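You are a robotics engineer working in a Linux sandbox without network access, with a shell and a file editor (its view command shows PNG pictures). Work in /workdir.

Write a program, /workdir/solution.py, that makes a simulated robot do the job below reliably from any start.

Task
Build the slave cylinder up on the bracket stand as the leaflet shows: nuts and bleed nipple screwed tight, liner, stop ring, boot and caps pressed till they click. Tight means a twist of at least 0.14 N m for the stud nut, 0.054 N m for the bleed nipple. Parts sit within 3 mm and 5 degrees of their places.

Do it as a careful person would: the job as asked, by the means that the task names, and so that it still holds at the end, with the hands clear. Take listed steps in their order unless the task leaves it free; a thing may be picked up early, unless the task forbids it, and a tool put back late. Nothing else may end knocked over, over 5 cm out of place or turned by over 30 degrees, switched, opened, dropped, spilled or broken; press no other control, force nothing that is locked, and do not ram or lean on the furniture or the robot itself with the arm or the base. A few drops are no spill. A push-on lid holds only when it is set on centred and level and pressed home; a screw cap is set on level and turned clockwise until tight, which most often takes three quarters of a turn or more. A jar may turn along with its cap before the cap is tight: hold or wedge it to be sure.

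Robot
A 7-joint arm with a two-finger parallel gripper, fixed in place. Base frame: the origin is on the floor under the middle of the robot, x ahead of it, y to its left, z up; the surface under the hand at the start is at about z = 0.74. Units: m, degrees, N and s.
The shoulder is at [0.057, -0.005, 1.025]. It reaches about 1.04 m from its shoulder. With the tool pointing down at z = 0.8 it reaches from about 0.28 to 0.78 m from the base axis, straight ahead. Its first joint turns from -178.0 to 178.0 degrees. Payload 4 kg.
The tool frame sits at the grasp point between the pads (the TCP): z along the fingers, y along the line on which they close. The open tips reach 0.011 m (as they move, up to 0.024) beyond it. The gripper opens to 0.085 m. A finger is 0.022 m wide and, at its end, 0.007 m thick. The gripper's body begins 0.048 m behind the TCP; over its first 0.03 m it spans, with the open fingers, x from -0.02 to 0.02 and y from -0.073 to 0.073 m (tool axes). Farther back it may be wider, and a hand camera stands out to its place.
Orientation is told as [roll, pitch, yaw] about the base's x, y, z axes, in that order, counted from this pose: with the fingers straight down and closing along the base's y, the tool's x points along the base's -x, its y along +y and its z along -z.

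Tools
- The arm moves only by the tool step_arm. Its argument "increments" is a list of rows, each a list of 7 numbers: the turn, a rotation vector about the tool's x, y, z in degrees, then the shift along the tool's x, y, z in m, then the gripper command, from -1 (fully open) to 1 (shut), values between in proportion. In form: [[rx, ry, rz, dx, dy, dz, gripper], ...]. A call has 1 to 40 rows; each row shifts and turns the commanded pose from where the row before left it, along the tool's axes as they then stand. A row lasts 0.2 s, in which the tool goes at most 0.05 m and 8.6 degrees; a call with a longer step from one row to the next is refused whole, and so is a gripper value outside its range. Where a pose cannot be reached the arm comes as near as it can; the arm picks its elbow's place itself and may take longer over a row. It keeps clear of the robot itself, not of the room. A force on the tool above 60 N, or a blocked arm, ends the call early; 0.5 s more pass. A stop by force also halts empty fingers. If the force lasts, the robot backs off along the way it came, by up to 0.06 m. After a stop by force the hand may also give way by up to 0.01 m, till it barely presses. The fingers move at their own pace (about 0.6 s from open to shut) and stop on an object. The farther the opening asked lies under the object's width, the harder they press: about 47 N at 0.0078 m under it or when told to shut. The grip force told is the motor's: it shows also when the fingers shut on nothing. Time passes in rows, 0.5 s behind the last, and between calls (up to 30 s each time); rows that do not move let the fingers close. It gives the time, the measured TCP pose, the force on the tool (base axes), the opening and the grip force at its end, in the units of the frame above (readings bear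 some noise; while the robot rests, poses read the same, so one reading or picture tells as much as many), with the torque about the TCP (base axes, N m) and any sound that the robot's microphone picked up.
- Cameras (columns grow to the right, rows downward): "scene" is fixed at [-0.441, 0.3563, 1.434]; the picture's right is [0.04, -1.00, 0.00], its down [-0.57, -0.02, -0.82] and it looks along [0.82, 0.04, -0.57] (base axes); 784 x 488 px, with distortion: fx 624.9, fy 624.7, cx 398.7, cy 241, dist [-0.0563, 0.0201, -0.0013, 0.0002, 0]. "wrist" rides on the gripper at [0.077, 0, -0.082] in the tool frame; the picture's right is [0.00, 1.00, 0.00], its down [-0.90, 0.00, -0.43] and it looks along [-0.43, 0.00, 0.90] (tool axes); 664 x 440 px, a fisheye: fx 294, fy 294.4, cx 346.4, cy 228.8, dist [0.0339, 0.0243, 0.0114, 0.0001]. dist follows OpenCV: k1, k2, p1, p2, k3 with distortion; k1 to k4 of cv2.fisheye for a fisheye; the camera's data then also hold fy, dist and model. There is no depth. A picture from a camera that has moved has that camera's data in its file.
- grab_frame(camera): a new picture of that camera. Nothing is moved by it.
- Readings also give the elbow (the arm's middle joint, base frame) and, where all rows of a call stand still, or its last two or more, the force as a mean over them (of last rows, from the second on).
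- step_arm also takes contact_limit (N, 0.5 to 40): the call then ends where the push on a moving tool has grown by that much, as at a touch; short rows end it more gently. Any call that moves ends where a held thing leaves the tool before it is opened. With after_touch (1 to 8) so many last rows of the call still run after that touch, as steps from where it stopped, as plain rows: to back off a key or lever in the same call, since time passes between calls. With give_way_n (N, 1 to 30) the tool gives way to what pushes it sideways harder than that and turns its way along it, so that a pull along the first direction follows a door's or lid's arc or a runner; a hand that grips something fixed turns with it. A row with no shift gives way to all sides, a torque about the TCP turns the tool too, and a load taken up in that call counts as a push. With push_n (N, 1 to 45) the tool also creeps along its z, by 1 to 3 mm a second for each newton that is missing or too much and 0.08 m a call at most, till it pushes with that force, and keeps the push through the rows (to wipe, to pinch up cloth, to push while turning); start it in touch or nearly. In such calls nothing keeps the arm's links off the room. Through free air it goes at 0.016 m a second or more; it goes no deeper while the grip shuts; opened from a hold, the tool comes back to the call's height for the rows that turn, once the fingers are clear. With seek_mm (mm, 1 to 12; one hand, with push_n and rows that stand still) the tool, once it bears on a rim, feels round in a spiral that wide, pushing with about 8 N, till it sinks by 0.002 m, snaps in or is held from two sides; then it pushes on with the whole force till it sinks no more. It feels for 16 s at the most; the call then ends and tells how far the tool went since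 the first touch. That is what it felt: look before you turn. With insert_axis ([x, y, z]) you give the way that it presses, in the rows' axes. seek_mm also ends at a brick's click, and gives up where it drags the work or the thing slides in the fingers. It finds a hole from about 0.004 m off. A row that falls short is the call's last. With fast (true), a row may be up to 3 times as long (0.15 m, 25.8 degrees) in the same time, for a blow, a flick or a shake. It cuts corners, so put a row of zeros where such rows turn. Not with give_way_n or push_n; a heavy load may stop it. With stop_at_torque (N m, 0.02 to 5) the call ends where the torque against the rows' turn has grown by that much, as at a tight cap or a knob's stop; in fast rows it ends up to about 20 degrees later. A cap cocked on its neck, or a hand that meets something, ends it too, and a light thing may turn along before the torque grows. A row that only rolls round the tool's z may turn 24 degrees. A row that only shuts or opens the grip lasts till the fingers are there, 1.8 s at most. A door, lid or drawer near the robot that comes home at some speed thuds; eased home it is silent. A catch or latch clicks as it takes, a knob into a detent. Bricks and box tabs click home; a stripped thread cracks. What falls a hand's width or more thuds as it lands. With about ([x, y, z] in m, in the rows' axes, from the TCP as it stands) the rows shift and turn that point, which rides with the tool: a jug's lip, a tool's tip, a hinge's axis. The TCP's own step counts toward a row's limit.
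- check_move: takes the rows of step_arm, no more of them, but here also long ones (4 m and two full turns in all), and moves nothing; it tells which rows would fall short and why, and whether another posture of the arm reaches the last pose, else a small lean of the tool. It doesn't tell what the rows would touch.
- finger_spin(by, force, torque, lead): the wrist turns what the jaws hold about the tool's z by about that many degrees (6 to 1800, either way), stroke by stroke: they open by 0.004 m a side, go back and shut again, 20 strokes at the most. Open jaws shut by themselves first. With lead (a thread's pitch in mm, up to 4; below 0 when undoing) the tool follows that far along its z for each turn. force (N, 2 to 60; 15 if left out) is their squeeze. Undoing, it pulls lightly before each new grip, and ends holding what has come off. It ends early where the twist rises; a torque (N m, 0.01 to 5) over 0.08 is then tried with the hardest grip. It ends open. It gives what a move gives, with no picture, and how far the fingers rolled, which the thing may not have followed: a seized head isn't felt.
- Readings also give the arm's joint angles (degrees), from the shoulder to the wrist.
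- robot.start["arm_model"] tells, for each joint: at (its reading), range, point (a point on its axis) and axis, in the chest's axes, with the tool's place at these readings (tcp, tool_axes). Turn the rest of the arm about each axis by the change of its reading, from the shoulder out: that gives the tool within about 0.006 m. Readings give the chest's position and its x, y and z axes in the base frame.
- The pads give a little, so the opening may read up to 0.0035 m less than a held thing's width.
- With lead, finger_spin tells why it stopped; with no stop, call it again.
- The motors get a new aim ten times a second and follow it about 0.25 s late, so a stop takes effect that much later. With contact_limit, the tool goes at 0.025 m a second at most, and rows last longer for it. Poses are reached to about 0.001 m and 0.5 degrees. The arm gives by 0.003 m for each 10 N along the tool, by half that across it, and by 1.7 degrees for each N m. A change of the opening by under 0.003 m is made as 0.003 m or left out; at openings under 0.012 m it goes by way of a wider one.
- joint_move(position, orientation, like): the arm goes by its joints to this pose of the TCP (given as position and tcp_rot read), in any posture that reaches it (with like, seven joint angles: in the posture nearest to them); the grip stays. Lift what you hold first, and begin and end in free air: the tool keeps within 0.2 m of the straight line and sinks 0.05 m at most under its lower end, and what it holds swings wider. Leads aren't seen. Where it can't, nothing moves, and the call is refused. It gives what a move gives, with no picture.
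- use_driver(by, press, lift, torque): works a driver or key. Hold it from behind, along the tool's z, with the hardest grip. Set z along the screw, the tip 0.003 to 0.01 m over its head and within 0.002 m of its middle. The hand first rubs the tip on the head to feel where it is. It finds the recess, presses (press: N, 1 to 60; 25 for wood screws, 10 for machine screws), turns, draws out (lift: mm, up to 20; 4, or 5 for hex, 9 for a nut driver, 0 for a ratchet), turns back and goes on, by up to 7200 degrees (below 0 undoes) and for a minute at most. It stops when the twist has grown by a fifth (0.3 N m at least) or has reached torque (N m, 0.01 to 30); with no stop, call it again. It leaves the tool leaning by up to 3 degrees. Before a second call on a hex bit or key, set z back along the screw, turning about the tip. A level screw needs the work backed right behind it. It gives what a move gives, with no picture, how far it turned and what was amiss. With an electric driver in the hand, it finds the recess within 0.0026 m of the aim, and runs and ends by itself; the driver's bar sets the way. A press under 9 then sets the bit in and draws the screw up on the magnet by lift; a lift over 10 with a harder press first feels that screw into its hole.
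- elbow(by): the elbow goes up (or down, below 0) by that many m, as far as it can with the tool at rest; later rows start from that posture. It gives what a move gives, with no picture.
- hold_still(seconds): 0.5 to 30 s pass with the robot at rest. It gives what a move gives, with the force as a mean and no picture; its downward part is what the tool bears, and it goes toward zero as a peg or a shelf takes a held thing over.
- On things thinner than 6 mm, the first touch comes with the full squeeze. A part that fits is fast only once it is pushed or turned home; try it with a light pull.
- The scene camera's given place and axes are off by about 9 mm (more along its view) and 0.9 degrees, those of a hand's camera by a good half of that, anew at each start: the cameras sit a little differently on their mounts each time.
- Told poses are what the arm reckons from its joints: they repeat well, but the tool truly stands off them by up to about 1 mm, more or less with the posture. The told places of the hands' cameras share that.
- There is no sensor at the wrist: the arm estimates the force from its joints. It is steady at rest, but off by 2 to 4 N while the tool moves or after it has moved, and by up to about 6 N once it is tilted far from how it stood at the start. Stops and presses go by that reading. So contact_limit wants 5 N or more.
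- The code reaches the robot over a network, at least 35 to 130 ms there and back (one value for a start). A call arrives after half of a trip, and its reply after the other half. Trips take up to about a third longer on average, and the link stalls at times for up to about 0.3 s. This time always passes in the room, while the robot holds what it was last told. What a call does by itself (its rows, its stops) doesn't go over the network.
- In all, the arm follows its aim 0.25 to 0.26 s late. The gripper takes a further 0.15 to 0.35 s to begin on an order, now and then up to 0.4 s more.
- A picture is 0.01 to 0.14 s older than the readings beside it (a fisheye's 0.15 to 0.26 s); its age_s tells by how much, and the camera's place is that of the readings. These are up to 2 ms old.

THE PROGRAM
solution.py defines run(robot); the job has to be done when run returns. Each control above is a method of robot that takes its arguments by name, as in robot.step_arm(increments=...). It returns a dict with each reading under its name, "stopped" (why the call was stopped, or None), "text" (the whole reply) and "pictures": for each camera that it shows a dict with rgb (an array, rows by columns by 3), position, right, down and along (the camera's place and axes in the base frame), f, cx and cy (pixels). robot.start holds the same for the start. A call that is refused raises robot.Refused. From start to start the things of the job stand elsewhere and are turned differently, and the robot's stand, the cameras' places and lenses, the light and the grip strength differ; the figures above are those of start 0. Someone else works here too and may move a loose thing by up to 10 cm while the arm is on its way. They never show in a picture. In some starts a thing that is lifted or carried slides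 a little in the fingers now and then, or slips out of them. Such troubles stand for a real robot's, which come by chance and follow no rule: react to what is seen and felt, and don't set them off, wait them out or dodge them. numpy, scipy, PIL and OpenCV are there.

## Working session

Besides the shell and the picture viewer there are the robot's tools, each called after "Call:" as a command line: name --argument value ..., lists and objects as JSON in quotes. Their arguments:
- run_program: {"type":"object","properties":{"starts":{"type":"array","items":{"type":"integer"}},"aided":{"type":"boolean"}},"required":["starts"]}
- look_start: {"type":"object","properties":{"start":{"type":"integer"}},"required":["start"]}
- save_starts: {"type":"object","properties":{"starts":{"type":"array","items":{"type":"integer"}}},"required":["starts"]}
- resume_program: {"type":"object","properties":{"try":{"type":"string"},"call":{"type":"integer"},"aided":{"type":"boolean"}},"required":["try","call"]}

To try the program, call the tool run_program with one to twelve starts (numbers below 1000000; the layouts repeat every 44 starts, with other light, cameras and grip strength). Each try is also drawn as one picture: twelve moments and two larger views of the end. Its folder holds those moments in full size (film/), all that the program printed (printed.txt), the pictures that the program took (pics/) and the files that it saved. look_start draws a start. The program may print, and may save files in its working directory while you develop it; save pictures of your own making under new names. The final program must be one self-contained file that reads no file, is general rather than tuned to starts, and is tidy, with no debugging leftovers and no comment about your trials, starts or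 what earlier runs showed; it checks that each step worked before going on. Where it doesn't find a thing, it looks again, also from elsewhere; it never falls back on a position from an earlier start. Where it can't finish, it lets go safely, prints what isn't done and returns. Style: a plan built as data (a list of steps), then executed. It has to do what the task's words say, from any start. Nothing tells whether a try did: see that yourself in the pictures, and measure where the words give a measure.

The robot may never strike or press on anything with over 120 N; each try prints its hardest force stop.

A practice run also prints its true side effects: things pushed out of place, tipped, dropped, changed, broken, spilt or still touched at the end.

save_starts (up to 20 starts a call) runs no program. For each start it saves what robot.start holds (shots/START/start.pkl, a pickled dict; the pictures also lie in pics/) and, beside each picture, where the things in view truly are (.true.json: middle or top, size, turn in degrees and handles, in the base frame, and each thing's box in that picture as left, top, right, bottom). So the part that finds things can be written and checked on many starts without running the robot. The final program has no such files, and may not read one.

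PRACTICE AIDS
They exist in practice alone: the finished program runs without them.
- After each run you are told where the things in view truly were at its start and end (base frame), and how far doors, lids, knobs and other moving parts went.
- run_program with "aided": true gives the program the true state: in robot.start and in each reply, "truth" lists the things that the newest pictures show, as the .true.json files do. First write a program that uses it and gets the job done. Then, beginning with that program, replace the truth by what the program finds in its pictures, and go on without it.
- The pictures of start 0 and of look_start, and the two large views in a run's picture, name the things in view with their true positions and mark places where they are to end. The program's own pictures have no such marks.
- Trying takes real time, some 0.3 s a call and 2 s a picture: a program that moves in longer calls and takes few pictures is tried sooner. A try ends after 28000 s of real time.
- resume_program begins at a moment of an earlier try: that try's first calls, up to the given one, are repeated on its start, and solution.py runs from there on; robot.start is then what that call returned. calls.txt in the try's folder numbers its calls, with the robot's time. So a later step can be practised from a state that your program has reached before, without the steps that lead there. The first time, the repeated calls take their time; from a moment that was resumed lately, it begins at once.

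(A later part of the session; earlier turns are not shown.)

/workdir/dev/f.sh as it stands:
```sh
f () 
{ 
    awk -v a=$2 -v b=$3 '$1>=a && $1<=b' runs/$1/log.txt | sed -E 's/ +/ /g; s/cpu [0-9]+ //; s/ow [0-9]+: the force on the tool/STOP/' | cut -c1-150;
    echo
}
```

```bash
cd /workdir; cat > dev/G <<'E'
#!/bin/bash
# G run pattern [n] [skip] [width]: log lines from the first match of pattern
grep -v -E "^ *[0-9]+ +[0-9]+ (fit|take|work_in|bear_down|set_down|lay_anew|free_hand|press|sink) " /workdir/runs/$1/log.txt | sed -E 's/^ *([0-9]+) +[0-9]+ /\1 /; s/ +/ /g; s/cpu [0-9]+ //; s/ow [0-9]+: the force on the tool/STOP/; s/\[ /[/g; s/ \]/]/g; s/take_bearings/tb/; s/height_over_seat/hos/; s/ pic / p/; s/ stand \[[^]]*\] match/ m/' | grep -m1 -A$(( ${3:-20} + ${4:-0} )) -E "$2" | tail -n +$(( ${4:-0} + 1 )) | cut -c1-${5:-150}
E
chmod +x dev/G; echo == 38; dev/G 044_start38 "inspect liner" 24; echo == 15; dev/G 044_start15 "inspect liner" 34;  echo == 22; dev/G 044_start22 "inspect liner" 16
```

```text
== 38
45 inspect liner True standing [-185.1 29.7 7.8] tilt 0 q 0.72 lead 352 err [1.2 0.3 -0.1] 0 p11
45 grasp_for liner skew0 cost 2.4 tilt 0->0 open 85 drop 7.3 p11
49 lower short 0.0 tip [-185.4 30. 11.3] tilt 0 gap 85.2 sq 0 F [-0.1 0.9 -0.3] p12
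53 ! joint_move the held thing left the tool; the commanded pose is now the measured one None
53 TROUBLE set_in liner a move was stopped: the held thing left the tool; the commanded pose is now the measured one | tip [-25.2 -2.6 128.4] tilt 0 g
57 lower short 0.0 tip [-25.7 -3.8 76.3] tilt 0 gap 85.2 sq 0 F [0.3 1.1 -0.6] p12
62 lower short 0.0 tip [-25.1 -3.5 76.8] tilt 0 gap 85.2 sq 0 F [-1. -0.2 -0.5] p12
64 straighten liner True p12
66 lower short 41.2 tip [-25.9 -3.8 90.] tilt 0 gap 65.1 sq 2 F [-0.1 2.2 0.9] STOP p12
87 ! step_arm stopped in row 1: the held thing left the tool; the commanded pose is now the measured one None
88 push False short 29.4 F [1.3 0.8 -0.3] p12
88 TROUBLE press liner the liner does not click | tip [-26.3 -2.6 89.2] tilt 0 gap 65.1 sq 1 F [1.3 0.8 -0.3] p12 ['[-185.4 30.9 7.7] 0 -90.0']
93 lower short 0.0 tip [-25.3 -3.4 76.4] tilt 0 gap 85.2 sq 0 F [0.2 1.1 0.9] p12
98 lower short 0.0 tip [-25.5 -2.9 76.2] tilt 0 gap 85.2 sq 0 F [0.6 0.9 -1.] p12
100 straighten liner True p12
103 lower short 37.5 tip [-27.2 -3.2 86.2] tilt 0 gap 65.1 sq 2 F [-0.1 3.6 0.7] STOP p12
120 ! step_arm stopped in row 2: the held thing left the tool; the commanded pose is now the measured one None
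129 ! step_arm stopped in row 2: the held thing left the tool; the commanded pose is now the measured one None
139 push False short 11.6 F [-0.1 1.2 -1.6] p12
139 TROUBLE press liner the liner does not click | tip [-25.5 -3.4 86.5] tilt 1 gap 63.3 sq 0 F [-0.1 1.2 -1.6] p12 ['[-185.4 30.9 7.7] 0 -90.0']
145 lower short 0.0 tip [-25.5 -3.1 76.3] tilt 0 gap 85.2 sq 0 F [0.3 0.4 -0.8] p12
150 lower short 0.0 tip [-25.7 -3. 76.5] tilt 0 gap 85.2 sq 0 F [0. 0.7 0.] p12
152 straighten liner False p12
154 tb liner True m 0.51 seat [-0. -0. 0.] p13
154 hos liner dz 3 q -0.12 true [0.9 0. 10.4] 86 p13
== 15
45 inspect liner True standing [-167.6 39.8 6.3] tilt 0 q 0.62 lead 315 err [1.1 -0. 0.] 0 p11
45 grasp_for liner skew0 cost 2.4 tilt 0->0 open 85 drop 7.3 p11
49 lower short 0.0 tip [-167.8 39.8 10.] tilt 0 gap 85.3 sq 0 F [-1.1 -0.2 0.7] p12
55 tb liner True m 0.62 seat [0. -0. 0.] INHAND [1.2 -0.2 -0.2] tilt 0/0 p13
58 lower short 0.0 tip [-26.7 -3. 71.7] tilt 0 gap 79.3 sq 37 F [-2.6 2. 4.5] p13
60 set_in liner tip [-23.8 -3.1 88.] tilt 0 gap 85.3 sq 0 F [0.2 -0.1 -1.9] p13
63 lower short 28.6 tip [-24.1 -3.1 77.3] tilt 0 gap 65.3 sq 1 F [-0.7 -0.3 2.1] STOP p13
75 ! step_arm stopped in row 2: the held thing left the tool; the commanded pose is now the measured one None
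86 ! step_arm stopped in row 2: the held thing left the tool; the commanded pose is now the measured one None
99 ! step_arm stopped in row 1: the held thing left the tool; the commanded pose is now the measured one None
100 push False short 12.6 F [-1.1 -0.6 1.] p13
100 TROUBLE press liner the liner does not click | tip [-25.3 -3.7 88.2] tilt 0 gap 64.7 sq 0 F [-1.1 -0.6 1.] p13 ['[-24. -3.4 97.9] 0 57.0']
104 lower short 0.0 tip [-25.2 -3. 76.6] tilt 0 gap 85.3 sq 0 F [-0.4 -0.9 2.2] p13
109 lower short 0.0 tip [-25.7 -3.4 76.3] tilt 0 gap 85.3 sq 0 F [-1.1 0. 1.5] p13
111 straighten liner True p13
114 lower short 32.1 tip [-25.5 -3.1 80.9] tilt 0 gap 65.3 sq 0 F [-2.1 0.1 2.9] STOP p13
127 ! step_arm stopped in row 2: the held thing left the tool; the commanded pose is now the measured one None
142 ! step_arm stopped in row 2: the held thing left the tool; the commanded pose is now the measured one None
150 ! step_arm stopped in row 1: the held thing left the tool; the commanded pose is now the measured one None
151 push False short 13.7 F [0.1 -0.4 -0.8] p13
151 TROUBLE press liner the liner does not click | tip [-25.5 -3.4 88.8] tilt 0 gap 65.5 sq 0 F [0.1 -0.4 -0.8] p13 ['[-24. -3.4 97.9] 0 57.0']
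156 lower short 0.0 tip [-25. -3.9 76.3] tilt 0 gap 85.3 sq 0 F [0. -0.7 2.2] p13
161 lower short 0.0 tip [-25.5 -3.4 76.5] tilt 0 gap 85.3 sq 0 F [-0.6 0.2 0.9] p13
163 straighten liner True p13
166 lower short 32.4 tip [-25.2 -3. 81.2] tilt 0 gap 65.3 sq 0 F [-1.2 -0.5 1.8] STOP p13
185 ! step_arm stopped in row 2: the held thing left the tool; the commanded pose is now the measured one None
202 ! step_arm stopped in row 2: the held thing left the tool; the commanded pose is now the measured one None
203 push False short 10.5 F [-0.1 0.1 0.5] p13
203 TROUBLE press liner the liner does not click | tip [-23.7 -3.7 88.1] tilt 0 gap 65.5 sq 0 F [-0.1 0.1 0.5] p13 ['[-24. -3.4 97.9] 0 57.0']
208 lower short 0.0 tip [-25.3 -3.5 76.7] tilt 0 gap 85.3 sq 0 F [-0.2 -0.5 0.9] p13
213 lower short 0.0 tip [-24.8 -3.2 76.1] tilt 0 gap 85.3 sq 0 F [-0.6 0.1 1.6] p13
215 straighten liner True p13
219 lower short 20.9 tip [-25.4 -3.7 69.7] tilt 0 gap 65.3 sq 0 F [-1.6 0.4 2.] STOP p13
232 ! step_arm stopped in row 2: the held thing left the tool; the commanded pose is now the measured one None
242 ! step_arm stopped in rSTOP passed its limit at 60 N (the readings are from after the stop); the commanded pose is now the measured one snap
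== 22
44 inspect liner True standing [-177.2 39.8 8.7] tilt 0 q 0.70 lead 345 err [-0.6 0.3 0.2] 0 p11
44 grasp_for liner skew0 cost 2.4 tilt 0->0 open 85 drop 7.3 p11
50 lower short 0.0 tip [-177.8 40.6 12.4] tilt 0 gap 85.3 sq 0 F [-0.3 -0.3 0.8] p12
56 tb liner True m 0.61 seat [-0. 0. 0.] INHAND [0.5 0.3 0.4] tilt 0/0 p13
59 lower short 4.3 tip [-26.6 -3.1 72.8] tilt 0 gap 79.0 sq 49 F [-1.5 2.8 -1.4] STOP p13
60 ! step_arm stopped in row 5: it sank and bears again, or is held from two sides; the commanded pose is now the measured one None
62 set_in liner tip [-27.5 -3.8 89.6] tilt 0 gap 85.3 sq 0 F [-0.3 0.1 0.2] p13
65 lower short 30.4 tip [-24.7 -3.5 79.3] tilt 0 gap 65.7 sq 1 F [-0.7 -0.6 2.] STOP p13
85 ! step_arm stopped in row 2: the held thing left the tool; the commanded pose is now the measured one None
86 push False short 27.4 F [1. 0.2 1.] p13
86 TROUBLE press liner the liner does not click | tip [-25.1 -3.6 88.6] tilt 0 gap 63.9 sq 0 F [1. 0.2 1.] p13 ['[-24.8 -3.4 96.6] 0 -79.0']
90 lower short 0.0 tip [-25.5 -3.4 75.9] tilt 0 gap 84.9 sq 0 F [1.3 0.2 1.7] p13
91 ! step_arm stopped in row 2: the held thing left the tool; the commanded pose is now the measured one None
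96 lower short 0.0 tip [-25.2 -3.3 76.4] tilt 0 gap 85.3 sq 0 F [1. 1.6 0.9] p13
98 straighten liner False p13
100 tb liner True m 0.51 seat [0. -0. 0.] p14
100 hos liner dz 6 q 0.39 true [-1.4 0.2 6.3] 8 p14
```

```bash
cd /workdir; echo == 0; dev/G 044_start0 "inspect red cap" 16; dev/G 044_start0 "in the way of the red" 1 0 230; echo == 7;  dev/G 044_start7 "inspect bleed" 30; echo == 2; dev/G 044_start2 "inspect bleed" 36 | grep -v "^[0-9]* lower short 0.0"
```

```text
== 0
436 inspect red cap True lying [438.5 -155.4 -4.4] tilt 90 q 0.28 lead 2 err [0.8 -0.5 -0.1] 88 p63
436 grasp_for red cap skew0 cost 8.3 tilt 10->80 open 24 drop 2.2 p63
442 lower short 0.0 tip [443.1 -155.3 -7.4] tilt 10 gap 24.4 sq 0 F [1. -0.3 0.2] p64
446 ! refused joint_move it found no way there; nothing moved
447 ! joint_move the held thing left the tool; the commanded pose is now the measured one thud
447 TROUBLE set_in red cap a move was stopped: the held thing left the tool; the commanded pose is now the measured one | tip [128.8 -58.8 149.6] tilt
456 inspect red cap False standing [149.1 -63.9 7.5] tilt 0 q 0.00 lead 0 err [-21.4 0.2 2.] 48 p66
466 find red cap None leaning [134.2 -80.1 9.6] tilt 129 q 0.44 lead 21 err [0.6 1. -0.2] 48 p69
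477 inspect red cap False lying [133.7 -76.7 7.6] tilt 90 q 0.30 lead 1 err [-1.4 -1.7 1.9] 48 p72
487 find red cap None leaning [-35.3 59.6 17.9] tilt 132 q 0.59 lead 15 err [21.5 -217.6 -8.4] 48 p75
494 inspect red cap False lying [-37.5 50.1 7.6] tilt 90 q 0.39 lead 4 err [29.8 -212.5 1.9] 48 p77
522 find red cap None lying [109.1 -43. 74.4] tilt 90 q 0.17 lead 12 err [-7.9 -42.9 -64.9] 48 p86
529 inspect red cap False lying [109.1 -43. 74.4] tilt 90 q 0.17 lead 12 err [-7.9 -42.9 -64.9] 48 p88
581 TROUBLE find red cap the red cap is not to be seen | tip [400. 19.8 140.8] tilt 0 gap 85.2 sq 0 F [0.1 -0.4 0.2] p105 ['[133.9 -78.9 9.5] 48 -72.0
601 find red cap None leaning [134.8 -79.4 8.4] tilt 139 q 0.18 lead 16 err [-0.3 1. 1.1] 48 p111
612 inspect red cap False leaning [134.1 -80.4 8.8] tilt 132 q 0.22 lead 7 err [0.9 1.2 0.7] 48 p114
622 find red cap None lying [-15.2 41.6 74.4] tilt 90 q 0.52 lead 9 err [20. -190.6 -64.9] 48 p117
881 TROUBLE take red cap something is in the way of the red cap | tip [132.5 -82.9 8.2] tilt 7 gap 24.0 sq 0 F [0.3 -1.5 0.7] STOP p194 ['[134.5 -77.9 8.3] 48 -72.0']
889 inspect red cap False leaning [133.6 -80.4 11.7] tilt 132 q 0.82 lead 21 err [2.3 1.1 -3.4] 48 p196
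== 7
341 inspect bleed nipple True lying [264.2 -170.9 6.9] tilt 90 q 0.08 lead 29 err [-0.1 1.2 -0.7] 90 p49
341 grasp_for bleed nipple skew0 cost 7.1 tilt 40->50 open 25 drop 5.5 p49
347 lower short 0.0 tip [263.1 -163.4 9.7] tilt 40 gap 25.1 sq 0 F [-1.9 1. 1.9] p50
351 ! refused joint_move it found no way there; nothing moved
354 tb bleed nipple True m 0.48 seat [0.2 -0. 0.] INHAND [1.4 -0.4 0.6] tilt 2/0 p51
356 lower short 0.0 tip [87.2 -37.2 94.1] tilt 50 gap 14.1 sq 38 F [-1.2 -0.2 4.2] p51
357 ! step_arm None thud
358 set_in bleed nipple tip [87.4 -38.1 116.4] tilt 50 gap 19.8 sq 0 F [-1.8 0.7 0.5] p51
362 lower short 0.0 tip [85.5 -36.3 93.5] tilt 0 gap 19.8 sq 0 F [-1.6 0.6 2.6] p51
363 TROUBLE screw bleed nipple the bleed nipple is not on its thread | tip [85.4 -35.9 92.4] tilt 0 gap 9.5 sq 0 F [-0.9 0.5 1.] p51 ['[84.1 -37.2 124
369 lower short 0.0 tip [85.9 -36.2 104.5] tilt 0 gap 35.7 sq 0 F [0.1 -0.8 4.3] p51
375 lower short 0.0 tip [85.8 -36.8 90.8] tilt 0 gap 35.3 sq 0 F [-0.2 -1.3 3.4] p51
377 straighten bleed nipple False p51
379 tb bleed nipple True m 0.52 seat [0.4 -0.2 0.] p52
379 hos bleed nipple dz 0 q -0.21 true [-128.2 -37.2 -85.9] 90 p52
382 tb bleed nipple True m 0.44 seat [0.2 -0.3 0.] p53
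382 hos bleed nipple dz -2 q -0.20 true [-128.7 -39.4 -86.1] 90 p53
385 tb bleed nipple True m 0.49 seat [0.3 -0.3 0.] p54
385 hos bleed nipple dz 2 q -0.25 true [-127.7 -38.5 -86.3] 90 p54
390 inspect bleed nipple False standing [86.7 -36. 98.] tilt 0 q 0.00 lead 0 err [-128.7 -38.4 -91.7] 90 p56
399 find bleed nipple None lying [24. -153.9 7.] tilt 90 q 0.25 lead 10 err [-0.8 0.1 -0.7] 90 p59
406 inspect bleed nipple True lying [22.9 -154.6 7.] tilt 90 q 0.15 lead 22 err [0.5 -0.2 -0.7] 90 p61
406 grasp_for bleed nipple skew0 cost 7.0 tilt 40->50 open 25 drop 5.5 p61
412 lower short 0.0 tip [16.2 -156.4 9.4] tilt 40 gap 24.7 sq 0 F [0.1 0.3 2.7] p62
418 tb bleed nipple True m 0.46 seat [0.2 -0.1 0.] INHAND [1.4 0.4 0.] tilt 1/0 p63
420 lower short 0.0 tip [86.5 -37.6 93.5] tilt 50 gap 14.1 sq 41 F [-0.7 1. 1.9] p63
422 set_in bleed nipple tip [86.9 -38.3 116.1] tilt 50 gap 19.4 sq 0 F [-0.2 0.7 0.3] p63
426 lower short 0.0 tip [85.6 -36.7 93.7] tilt 0 gap 19.4 sq 0 F [-1. -0.2 0.8] p63
437 ! finger_spin the twist at the wrist rose to the torque asked for None
438 screw bleed nipple tip [85.4 -36.6 115.7] tilt 0 gap 20.5 sq 0 F [0.1 -0.8 0.8] p63
454 inspect red cap False lying [398.6 101.2 -5.6] tilt 90 q 0.33 lead 8 err [-0. 1.9 -0.1] 88 p67
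== 2
322 inspect bleed nipple True lying [263.1 -72.3 6.3] tilt 90 q 0.39 lead 48 err [0.4 -0.4 -0.4] 90 p49
322 grasp_for bleed nipple skew0 cost 7.0 tilt 10->80 open 25 drop 4.1 p49
331 ! refused joint_move it found no way there; nothing moved
334 has_slid True INHAND [1.8 0.8 3.4] tilt 1/0 SLID p51
334 TROUBLE set_in bleed nipple the bleed nipple has slid in the fingers | tip [88.6 -33.9 126.3] tilt 80 gap 12.5 sq 27 F [0.8 2.3 0.6] p51 ['[89.1 -
348 straighten bleed nipple True p51
353 TROUBLE screw bleed nipple the bleed nipple is not on its thread | tip [86.4 -35.1 97.6] tilt 0 gap 4.1 sq 2 F [1.3 -1.6 5.5] p51 ['[89.1 -34.7 12
367 straighten bleed nipple True p51
391 TROUBLE screw bleed nipple the bleed nipple does not get tight | tip [85.9 -37.2 90.1] tilt 0 gap 18.7 sq 0 F [0.8 -0.8 -0.8] p51 ['[89.1 -34.7 12
405 straighten bleed nipple True p51
410 TROUBLE screw bleed nipple the bleed nipple is not on its thread | tip [85.9 -35.5 97.] tilt 1 gap 2.9 sq 2 F [2.1 -2.2 5.5] p51 ['[89.1 -34.7 124
412 ! step_arm stopped in row 3: the held thing left the tool; the commanded pose is now the measured one None
425 straighten bleed nipple True p51
430 ! step_arm stopped in row 5: the held thing left the tool; the commanded pose is now the measured one None
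431 TROUBLE screw bleed nipple the bleed nipple is not on its thread | tip [85.7 -35.8 96.5] tilt 0 gap 9.6 sq 2 F [1.7 -1.2 7.] p51 ['[89.1 -34.7 124
445 straighten bleed nipple True p51
450 ! step_arm stopped in row 22: the held thing left the tool; the commanded pose is now the measured one None
470 TROUBLE screw bleed nipple the bleed nipple does not get tight | tip [85.8 -36.8 90.] tilt 0 gap 18.7 sq 0 F [0. -1.6 -0.6] p51 ['[89.1 -34.7 124.
484 straighten bleed nipple True p51
```

```bash
cd /workdir; . dev/f.sh; f 044_start2 326 392 | cut -c1-135; grep -h "take bleed\|set_in bleed\|bleed nipple True stand.*INHAND\|has_slid  True" runs/044_start{7,9,12,15,17,26}/log.txt | sed -E 's/ +/ /g; s/tip \[[^]]*\]//; s/ F \[.*//; s/stand \[.*INHAND//; s/cpu.*//' | grep -v set_in | cut -c1-80
```

```text
 327 875 lower short 0.0 tip [261.2 -71.7 3.4] tilt 10 gap 25.2 sq 0 F [1.4 0.5 1.3] pic 50
 329 878 take bleed nipple tip [261.6 -71.8 32.5] tilt 10 gap 12.5 sq 27 F [ 2.4 0.4 -0.6] pic 50
 331 878 ! refused joint_move it found no way there; nothing moved
 334 893 has_slid True INHAND [1.8 0.8 3.4] tilt 1/0 SLID pic 51
 334 893 TROUBLE set_in bleed nipple the bleed nipple has slid in the fingers | tip [ 88.6 -33.9 126.3] tilt 80 gap 12.5 sq 27 F [0.8 2
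 337 897 free_hand tip [ 88.6 -33.9 140.8] tilt 80 gap 18.0 sq 0 F [ 0.5 1.4 -0.8] pic 51
 341 908 lower short 0.0 tip [ 85.7 -36.5 103.6] tilt 0 gap 35.3 sq 0 F [ 0.9 -1.4 1.2] pic 51
 346 922 lower short 0.0 tip [ 85.8 -36.5 90.2] tilt 0 gap 35.3 sq 0 F [1.9 0. 1.1] pic 51
 348 924 straighten bleed nipple True pic 51
 352 933 lower short 0.0 tip [ 86.1 -36.5 93.1] tilt 0 gap 18.5 sq 0 F [ 1.2 -0.3 0.4] pic 51
 353 945 TROUBLE screw bleed nipple the bleed nipple is not on its thread | tip [ 86.4 -35.1 97.6] tilt 0 gap 4.1 sq 2 F [ 1.3 -1.6 5.5
 355 947 free_hand tip [ 85.5 -36.6 122.6] tilt 0 gap 10.1 sq 0 F [ 0.9 -0.6 -1. ] pic 51
 359 958 lower short 0.0 tip [ 85.6 -36.6 103.2] tilt 0 gap 34.8 sq 0 F [ 2.6 -1.3 -0.1] pic 51
 365 972 lower short 0.0 tip [ 85.9 -36.7 90.5] tilt 0 gap 34.8 sq 0 F [ 0.7 -0.2 0.9] pic 51
 367 976 straighten bleed nipple True pic 51
 371 984 lower short 0.0 tip [ 85.9 -36.4 93.7] tilt 0 gap 19.2 sq 0 F [ 0.6 -0.6 -0.8] pic 51
 391 1140 TROUBLE screw bleed nipple the bleed nipple does not get tight | tip [ 85.9 -37.2 90.1] tilt 0 gap 18.7 sq 0 F [ 0.8 -0.8 -0.

 349 959 take bleed nipple  tilt 40 gap 14.1 sq 38
 354 974 take_bearings bleed nipple True  [ 1.4 -0.4 0.6] tilt 2/0 
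 414 1134 take bleed nipple  tilt 40 gap 14.1 sq 41
 418 1148 take_bearings bleed nipple True  [1.4 0.4 0. ] tilt 1/0 
 352 911 take bleed nipple  tilt 10 gap 12.5 sq 36
 356 919 take_bearings bleed nipple True  [ 1.5 -0.3 1.3] tilt 1/0 
 433 1118 has_slid True INHAND [-5. 0.1 15.1] tilt 0/0 SLID 
 345 952 take bleed nipple  tilt 1 gap 14.1 sq 42
 349 968 take_bearings bleed nipple True  [ 0.6 -0.1 0.7] tilt 1/0 
 527 1172 take bleed nipple  tilt 10 gap 12.5 sq 32
 531 1180 has_slid True INHAND [1.7 0.4 3.3] tilt 2/0 SLID 
 585 1309 take bleed nipple  tilt 10 gap 12.5 sq 27
 589 1318 has_slid True INHAND [2.4 0.4 3.1] tilt 2/0 SLID 
 643 1452 take bleed nipple  tilt 10 gap 12.0 sq 30
 647 1465 take_bearings bleed nipple True  [1.3 0. 1.7] tilt 1/0 
 715 1681 has_slid True INHAND [-5.3 0.2 15.3] tilt 0/0 SLID 
 382 997 take bleed nipple  tilt 20 gap 13.6 sq 46
 404 1055 take bleed nipple  tilt 30 gap 13.6 sq 43
 424 1108 take bleed nipple  tilt 10 gap 12.4 sq 47
 431 1129 take_bearings bleed nipple True  [ 0.8 -0.4 1.4] tilt 1/0 
 342 909 take bleed nipple  tilt 40 gap 14.0 sq 43
 347 925 take_bearings bleed nipple True  [ 1.1 0.1 -0.9] tilt 1/0 
```

```bash
cd /workdir && wc -l src/*.py && cat src/k_work.py src/l_plan.py
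```

```text
  101 src/a_geom.py
  140 src/b_arm.py
  185 src/c_view.py
   99 src/d_board.py
   89 src/e_shape.py
  124 src/f_room.py
  102 src/g_find.py
  100 src/h_kinds.py
  254 src/i_cell.py
  129 src/j_grasp.py
  351 src/k_work.py
   70 src/l_plan.py
 1744 total
# ---------------------------------------------------------------- handling the parts

class Handler(Cell):
    """The robot as it takes parts up and sets them down."""

    def lower(self, goal, step=1.):
        """Goes slowly to a pose till something is in the way; tells how far short of it the hand stays."""
        arm = self.arm
        for _ in range(3):
            before = arm.pose.t
            if arm.move(goal, step=step, contact_limit=5):
                return 0
            if 'force' not in arm.stopped and self.held:
                raise Trouble(f'a move was stopped: {arm.stopped}')
            if norm(arm.pose.t - before) < 1:
                break
        return norm(goal.t - arm.pose.t)

    def grasp_for(self, part, grip, goal):
        loose = [other for other in self.parts if other.seen and not other.fitted and other is not part]
        avoided = [p for other in loose for p in other.prisms()] + [self.leaflet]
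        return choose_grasp(part, grip, goal, self.prisms(part, *loose), avoided)

    def way_out(self, part):
        """The shift that brings a part out from under the flange of a loose barrel; none if it is not under it."""
        hull = part.seen.pose(part.kind.shape.hull)
        eaves = [p for other in self.parts if other.kind is BARREL and other is not part and other.seen and not other.fitted
                 for p in other.prisms()]
        if not eaves or np.maximum(*distances(hull, eaves)).min() > 1:
            return Z * 0
        shifts = (heading(way) * far for far in range(4, 60, 4) for way in range(0, 360, 30))
        return next((shift for shift in shifts if distances(hull + shift, eaves)[0].min() > 4), Z * 0)

    def take(self, part, grasp):
        """Hovers over a part, looks once more from there, grips it and lifts it."""
        kind, grip, pose = part.kind, grasp.grip, part.seen.pose
        rise = Z * (lift_needed(pose * grasp.hold, grip.width - 4, part.prisms()) + HOVER)
        self.travel(pose * grasp.hold + rise, grasp.opening)
        view = self.look()
        pose = fit_pose([view], kind.shape.outline, pose, moves(0, 1, 5))
        score, count = rate(kind.shape, [view], pose)
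        if score[0] < (kind.plain - .1) * count or norm(pose.t - part.seen.pose.t) > 3:
            raise Trouble(f'the {kind.name} is no longer where it was')
        tool, aside = pose * grasp.hold, self.way_out(part)
        self.go(tool + rise)
        if self.lower(tool, 2) > 1.5:
            raise Trouble(f'something is in the way of the {kind.name}')
        self.go(max(0, grip.width - grip.squeeze), still=1)
        self.held, self.grip, self.hold, self.load = part, grip, grasp.hold, grasp.hold.local(kind.shape.hull[::3])
        if not self.holding():
            raise Trouble(f'the {kind.name} is not gripped')
        part.seen, self.arm.clicked = None, False
        self.go(tool + Z * 10, tool + (Z * 10 + aside), tool + (rise + aside), step=15)

    def hover(self, pose):
        """Carries the held part to above this pose, clear of everything, and returns how far above."""
        rise = lift_needed(pose * self.hold, self.arm.gap, self.prisms(), self.load) + 20
        self.travel(pose * self.hold + Z * rise)
        if not self.holding():
            raise Trouble(f'the {self.held.kind.name} slipped out')
        return rise

    def has_slid(self, view):
        """Whether a view shows the held part plainly off its place between the pads."""
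        kind, pose = self.held.kind, view.tool * self.hold.inverse()
        slides = np.arange(-12, 12.1, .4)
        shifts = slides[:, None] * unit(np.cross(pose.t - view.pose.t, view.tool.y))
        spins = NIPPLE.spins if kind is NIPPLE else (0,)
        rated = [rate(kind.shape, [view], pose * spun(spin) + view.tool.y * y, shifts) for spin in spins for y in (-.4, 0, .4)]
        quality = np.max([scores / max(count, 25) for scores, count in rated], 0)
        return quality.max() > max(.1, quality[abs(slides) < 1.7].max() + .2)

    def let_go(self):
        """Opens the jaws and draws them up and off the part."""
        arm, part = self.arm, self.held
        part.seen = Sighting(arm.aim * self.hold.inverse(), 'standing')
        self.held = self.load = None
        self.go(min(WIDE, self.grip.width + 6))
        self.go(arm.aim + Z * (lift_needed(arm.aim, self.grip.width - 4, part.prisms()) + 8), step=15)

    def spare_places(self, part, attitude):
        """A goal on the free stretch of the board before the stand, where the part stands upright or lies on its side."""
        shape, prisms = part.kind.shape, stand_prisms(self.stand)
        prisms += [p for other in self.parts if other.seen and other is not part for p in other.prisms()]
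        spots = [self.board((x, y, 0)) for y in (-140, -175) for x in (150, 90, 30, -30)]
        spot = max(spots, key=lambda place: min(70, distances(place, prisms)[0].min()))
        tipped = np.eye(3) if attitude == 'standing' else turn(Y * 90)
        height = -(shape.hull @ tipped[2]).min()
        rolls = (0,) if attitude == 'standing' else (0, 180)
        return Goal([Pose(spot + Z * height, turn(Z * a) @ tipped) * spun(roll) for a in range(0, 360, 20) for roll in rolls], (.2, 2))

    def set_down(self, pose):
        """Sets the held part down on the board."""
        part, tool = self.held, pose * self.hold
        self.hover(pose)
        self.lower(tool)
        self.let_go()
        part.seen.attitude = 'standing' if abs(pose.z[2]) > .9 else 'lying'

    def lay_anew(self, part):
        """Takes a part and sets it down again, upright if that can be done and else on its side."""
        kind = part.kind
        lying = [(grip, 'lying') for grip in [kind.grip] + kind.skew_grips] if kind.rolls else []
        for grip, attitude in [(kind.grip, 'standing')] + lying:
            grasp = self.grasp_for(part, grip, self.spare_places(part, attitude))
            if grasp:
                self.take(part, grasp)
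                return self.set_down(grasp.release)
        raise Trouble(f'the {part.kind.name} cannot be gripped where it is')

    def free_hand(self):
        """After a mishap: sets down what the hand still holds, and lifts the hand clear."""
        arm, part = self.arm, self.held
        arm.aim = arm.pose
        if part and self.holding():
            rise = lift_needed(arm.aim, arm.gap, self.prisms(part), self.load) + 10
            if not arm.move(arm.aim + Z * rise, step=4, contact_limit=12):
                return self.let_go()
            for attitude in ('standing', 'lying'):
                goal = self.spare_places(part, attitude)
                found = letting_go(self.grip, self.hold, reachable(goal, self.hold), goal.drop, self.prisms(part))
                if found:
                    return self.set_down(found[1])
        if part:
            part.seen = part.seen or Sighting(Pose((*arm.pose.t[:2], BOARD_LEVEL + part.kind.shape.height / 2)), 'standing')
        self.held = self.load = None
        self.go(min(WIDE, arm.gap + 6))
        self.go(arm.aim + Z * (lift_needed(arm.aim, arm.gap, self.prisms(), margin=10) + 5), step=15)


# ---------------------------------------------------------------- fitting the parts

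class Fitter(Handler):
    """The robot as it sets the parts in, fastens them and checks them."""

    def fitted(self, kind):
        return next((part for part in self.parts if part.kind is kind and part.fitted), None)

    def seat(self, part):
        """The pose in which a part is to end: on the stand, moved as far as the guiding part is off its own seat."""
        guide = self.fitted(part.step.guide)
        frame = Pose(guide.seen.pose.t, self.fitted(BARREL).seen.pose.R) * guide.step.seat.inverse() if guide else self.stand
        return frame * part.step.seat

    def take_bearings(self, part, view):
        """Refits the stand and the part's guide to a view. False if the stand had to be looked for anew."""
        if not self.gauge(view):
            self.find_stand()
            return False
        guide = self.fitted(part.step.guide)
        if guide:
            freedom = moves(0, 1, 5) if guide.kind.keyed else moves(0, 1)
            guide.seen.pose = fit_pose([view], guide.kind.shape.outline, guide.seen.pose, freedom, (3, 2, 2))
        return True

    def work_in(self, goal, slack):
        """Lowers the held part; where it bears on a rim, feels round for the opening. Tells how far short it stays."""
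        arm = self.arm
        short = self.lower(goal)
        for _ in range(3):
            if short <= slack:
                break
            arm.move(still=5, push_n=5, seek_mm=3, insert_axis=(-Z @ arm.aim.R).tolist())
            arm.aim = arm.pose
            short = arm.pose.t[2] - goal.t[2]
        return short

    def set_in(self, part, release):
        """Carries the held part over its seat, lowers it till it is guided, and lets go."""
        step, release = part.step, self.seat(part).inverse() * release
        for _ in range(3):
            rise = self.hover(self.seat(part) * release)
            view = self.look()
            if self.has_slid(view):
                raise Trouble(f'the {part.kind.name} has slid in the fingers')
            if self.take_bearings(part, view):
                break
        else:
            raise Trouble('the stand is not to be made out')
        tool, slack = self.seat(part) * release * self.hold, step.drop[1] + .7 - release.t[2]
        self.go(tool + Z * (rise - 8), still=3)
        if step.thrust:
            self.bear_down(tool + -Z * 25, step.thrust)
            short = self.arm.pose.t[2] - tool.t[2]
            self.go(tool + Z * max(0, short))
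        else:
            short = self.work_in(tool, slack)
        if (short > slack and not self.arm.clicked) or not self.holding():
            raise Trouble(f'the {part.kind.name} does not go in')
        self.let_go()

    def bring(self, part):
        """Takes a part from where it rests to its seat, by way of the board if it has to be turned over."""
        for _ in range(4):
            self.locate(part)
            grasp = self.grasp_for(part, part.kind.grip, Goal([self.seat(part) * spun(spin) for spin in part.step.spins], part.step.drop))
            if grasp:
                self.take(part, grasp)
                return self.set_in(part, grasp.release)
            self.lay_anew(part)
        raise Trouble(f'the {part.kind.name} cannot be brought upright')

    def upright(self, place, gaps, spins, *without):
        """The easiest pose with the fingers straight down and their tips at a place, or as near above it as there is
        room for at these openings, closing at one of these turns on the stand."""
        prisms, options = self.prisms(*without), []
        for spin in spins:
            tool = Pose(place + Z * tip_reach(gaps[0]), self.stand.R @ turn(Z * spin) @ FINGERS_DOWN)
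            lift = max(lift_needed(tool, gap, prisms, margin=.5) for gap in gaps)
            cost = strain(tool + Z * lift, 30)
            if cost is not None:
                options.append((cost + lift + angle(tool.x, self.arm.aim.x) / 180, tool + Z * lift))
        if not options:
            raise Trouble('the hand cannot reach there')
        return min(options, key=lambda option: option[0])[1]

    def bear_down(self, tool, most):
        """Comes down toward a pose and pushes harder till something clicks or the push is the most allowed."""
        arm, resting = self.arm, self.arm.force
        self.lower(tool)
        for _ in range(35):
            push, off = arm.force - resting, arm.pose.t - tool.t
            if arm.clicked or push[2] > most or off[2] < 1:
                break
            aside = .15 * (push - np.clip(push, -2, 2)) - .5 * (off - np.clip(off, -.5, .5))
            arm.move(arm.aim + vec(*aside[:2], -2), still=1)

    def push(self, tool, height, gap, most):
        """Bears down on a pose from this height with the empty jaws, and tells how far short of it that ends."""
        self.travel(tool + Z * height, gap)
        self.bear_down(tool, most)
        short = self.arm.pose.t[2] - tool.t[2]
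        self.go(tool + Z * height)
        return short

    def press(self, part, gap):
        """Presses a part home with the finger tips this far apart, till it clicks."""
        top = self.seat(part).t + Z * part.kind.shape.height / 2
        if not self.arm.clicked:
            self.push(self.upright(top, [gap], range(0, 360, 15), part) + -Z * 20, 40, gap, 50)
        if not self.arm.clicked:
            raise Trouble(f'the {part.kind.name} does not click')

    def sink(self, part):
        """Makes sure with the finger tips that a part has gone down the bore, and helps it if it sticks in the mouth."""
        barrel = self.fitted(BARREL)
        mouth = barrel.seen.pose.t + Z * (BARREL.shape.height / 2 - 4)
        tool = self.upright(mouth, [0], range(0, 360, 15), *self.parts)
        if self.push(tool, part.kind.shape.height + 12, 0, 12) > 2:
            raise Trouble(f'the {part.kind.name} sticks in the bore')

    def screw(self, part, stroke, tips, travel, pitch, torque):
        """Runs a part down its thread in strokes about its axis, then tightens it."""
        arm, grip = self.arm, part.kind.grip
        shut, wide = grip.width - 4, grip.width + 6
        foot = self.seat(part).t - Z * part.kind.shape.height / 2
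        first = bearing(part.step.seat.t - SMALL_BORE) + stroke / 2
        start = self.upright(foot + Z * (tips + travel), [grip.width], (first, first + 180), part)
        self.travel(start + Z * 14, wide)
        if self.lower(start) > 2:
            raise Trouble(f'something is in the way of the {part.kind.name}')
        strokes = travel / pitch * 6
        for done in range(0, math.ceil(strokes) + 20, 5):
            levels = [start + -Z * travel * min(1, (done + k) / strokes) for k in range(5)]
            self.go(*(goal for level in levels for goal in (wide, level, shut, level * spun(stroke))))
            if arm.gap < grip.width - 2.5:
                raise Trouble(f'the {part.kind.name} is not on its thread')
            if done + 5 > strokes - 6:
                self.go(wide, levels[-1] * spun(stroke / 2 - 15))
                arm.read(arm.robot.finger_spin(by=30, lead=pitch, torque=torque))
                arm.aim, arm.opening = arm.pose, arm.gap
                if 'torque' in arm.stopped:
                    return self.go(wide, arm.aim + Z * 25)
        raise Trouble(f'the {part.kind.name} does not get tight')

    def height_over_seat(self, part, side):
        """Looks at a part's seat from this side, and tells how far above it the part shows best and how well."""
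        shape, barrel, found = part.kind.shape, self.fitted(BARREL), []
        for _ in range(2):
            top = self.seat(part).t + Z * shape.height / 2
            self.travel(self.viewpoint(top, side, 45, past=[part, barrel][:1 + bool(part.step.guide)]), WIDE)
            view = self.look()
            if self.take_bearings(part, view):
                break
        eye = view.pose.t
        known = self.stand(self.mounted_edges(self.stand.local(eye))[0])
        for height, spin in itertools.product(range(-2, 16), (0,) if part.kind.keyed else part.kind.spins):
            pose = self.seat(part) * spun(spin) + Z * height
            points, tangents = shape.outline(pose.local(eye))
            points, tangents = pose(points), tangents @ pose.R.T
            telling = (norm(points[:, None] - known).min(1) > 2.5) & (self.stand.local(points)[:, 2] > BRACKET_TOP - 3)
            if barrel:
                telling &= ~BARREL.shape.hides(barrel.seen.pose.local(points), barrel.seen.pose.local(eye), np.arange(1, 80, 3.))
            scores, count = view.support(points[telling], tangents[telling], grid((-.5, .6, -.5, .6), .5).reshape(-1, 3))
            found.append((scores.max() / max(count, 25) - abs(height) / 100, height))
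        return max(found)[::-1]

    def shows_on_seat(self, part, most):
        """Whether a part shows no more than this far above its seat, from any of three sides."""
        for side in (None, Z - self.arm.aim.x, Z + self.arm.aim.y):
            height, quality = self.height_over_seat(part, side)
            if height <= most and quality > .1:
                return True
        return False

    def check(self, part):
        """Makes sure by eye that a part is down on its seat."""
        if not self.shows_on_seat(part, 3):
            raise Trouble(f'the {part.kind.name} is not seen on its seat')

    def straighten(self, part):
        """Shuts the jaws round a part's seat from two sides, which sets the part upright if it leans or hangs there.
        False if they find nothing."""
        grip = part.kind.grip
        wide, foot = min(WIDE, grip.width + 22), self.seat(part).t - Z * part.kind.shape.height / 2
        found = False
        for first in grip.spins[:1] if part.kind.keyed else (0, 90):
            tool = self.upright(foot + Z * (grip.zone[0] + 1), [grip.width, wide], (first, first + 180), part)
            self.travel(tool + Z * 30, wide)
            if self.lower(tool, 2) < 8:
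                self.go(grip.width - min(grip.squeeze, 4.5), still=1)
                found |= self.arm.squeeze > 1.2
            self.go(wide, tool + Z * 30)
        return found

    def is_set_in(self, part):
        """Whether a part is on or over its seat after a mishap."""
        return norm((part.seen.pose.t - self.seat(part).t)[:2]) < 30 and (self.straighten(part) or self.shows_on_seat(part, 15))

    def fit(self, part):
        """Does a part's step. After a mishap it frees the hand, looks again and goes on from what it finds."""
        finishes = []
        for attempt in range(8):
            try:
                if attempt:
                    self.free_hand()
                if not (attempt and part.seen and self.is_set_in(part)):
                    self.bring(part)
                    finishes = []
                part.seen.pose = self.seat(part) + Z * min(8, part.step.drop[1])
                finishes = finishes or list(part.step.finish)
                while finishes:
                    finishes[0](self, part)
                    del finishes[0]
                part.seen.pose, part.fitted = self.seat(part), True
                return
            except Trouble as trouble:
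                print(f'Mishap: {trouble}.')
        raise Trouble(f'the {part.kind.name} could not be fitted')


# ---------------------------------------------------------------- the plan

@dataclass
class Step:
    """Fitting a part.

    place: where its foot ends, in the stand's frame. drop: how far above that it may be let go, at least and at most.
    finish: what fastens and checks it. guide: the fitted part that it goes in or on. spins: the turns about its axis that will do.
    thrust: the push with which it is pressed on while it is still held.
    """
    kind: Kind
    place: tuple
    drop: tuple
    finish: tuple
    guide: Kind = None
    spins: tuple = range(0, 360, 15)
    thrust: float = 0.

    @property
    def seat(self):
        return Pose(vec(*self.place) + Z * self.kind.shape.height / 2)


def bore(height, x=0., y=0.):
    return SMALL_BORE[0] + x, SMALL_BORE[1] + y, height


def clicked(gap):
    return functools.partial(Fitter.press, gap=gap)


def screwed(**how):
    return functools.partial(Fitter.screw, **how)


SEEN, SUNK = Fitter.check, Fitter.sink
NUT_TIGHT = screwed(stroke=60, tips=1.6, travel=6.6, pitch=1.25, torque=.2)
NIPPLE_TIGHT = screwed(stroke=44, tips=11.5, travel=3.2, pitch=1, torque=.11)

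PLAN = [
    Step(GASKET, bore(BRACKET_TOP), (.5, 9), [SEEN], spins=(0,)),
    Step(LINER, (*BIG_BORE[:2], 52.2), (1, 8), [clicked(65), SEEN]),
    Step(BARREL, bore(17.2), (-.5, 14), [SEEN], spins=(0,)),
    *(Step(WASHER, bore(76.4, x), (.3, 8), [SEEN]) for x in STUDS),
    *(Step(NUT, bore(78.9, x), (6, 8), [NUT_TIGHT], spins=(30, 210)) for x in STUDS),
    Step(SPRING, bore(23.2), (35, 72), [SUNK], BARREL),
    Step(SEAL, bore(57), (25, 41), [SUNK], BARREL),
    Step(PISTON, bore(66.6), (1, 20), [SUNK, SEEN], BARREL),
    Step(RING, bore(95), (.5, 4), [clicked(0), SEEN], BARREL),
    Step(NIPPLE, bore(78.6, y=BOSS[1]), (3.5, 5.5), [NIPPLE_TIGHT], BARREL),
    Step(CAP, bore(98, y=BOSS[1]), (2, 8), [clicked(0), SEEN], NIPPLE),
    Step(ROD, bore(79), (1, 19), [SEEN], BARREL),
    Step(BOOT, bore(91.8), (2, 18), [clicked(10.5), SEEN], ROD),
    Step(TIP, bore(142.4), (0, 2), [clicked(0), SEEN], ROD, thrust=40),
]


def run(robot):
    fitter = Fitter(robot, PLAN)
    try:
        fitter.survey()
        for part in fitter.parts:
            fitter.fit(part)
    except (Trouble, robot.Refused) as trouble:
        print(f'Stopped: {trouble}.')
    if fitter.leaflet:
        with contextlib.suppress(Trouble, robot.Refused):
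            fitter.free_hand()
    left = [part.kind.name for part in fitter.parts if not part.fitted]
    print('Not fitted: ' + ', '.join(left) if left else 'The slave cylinder is built.')
```

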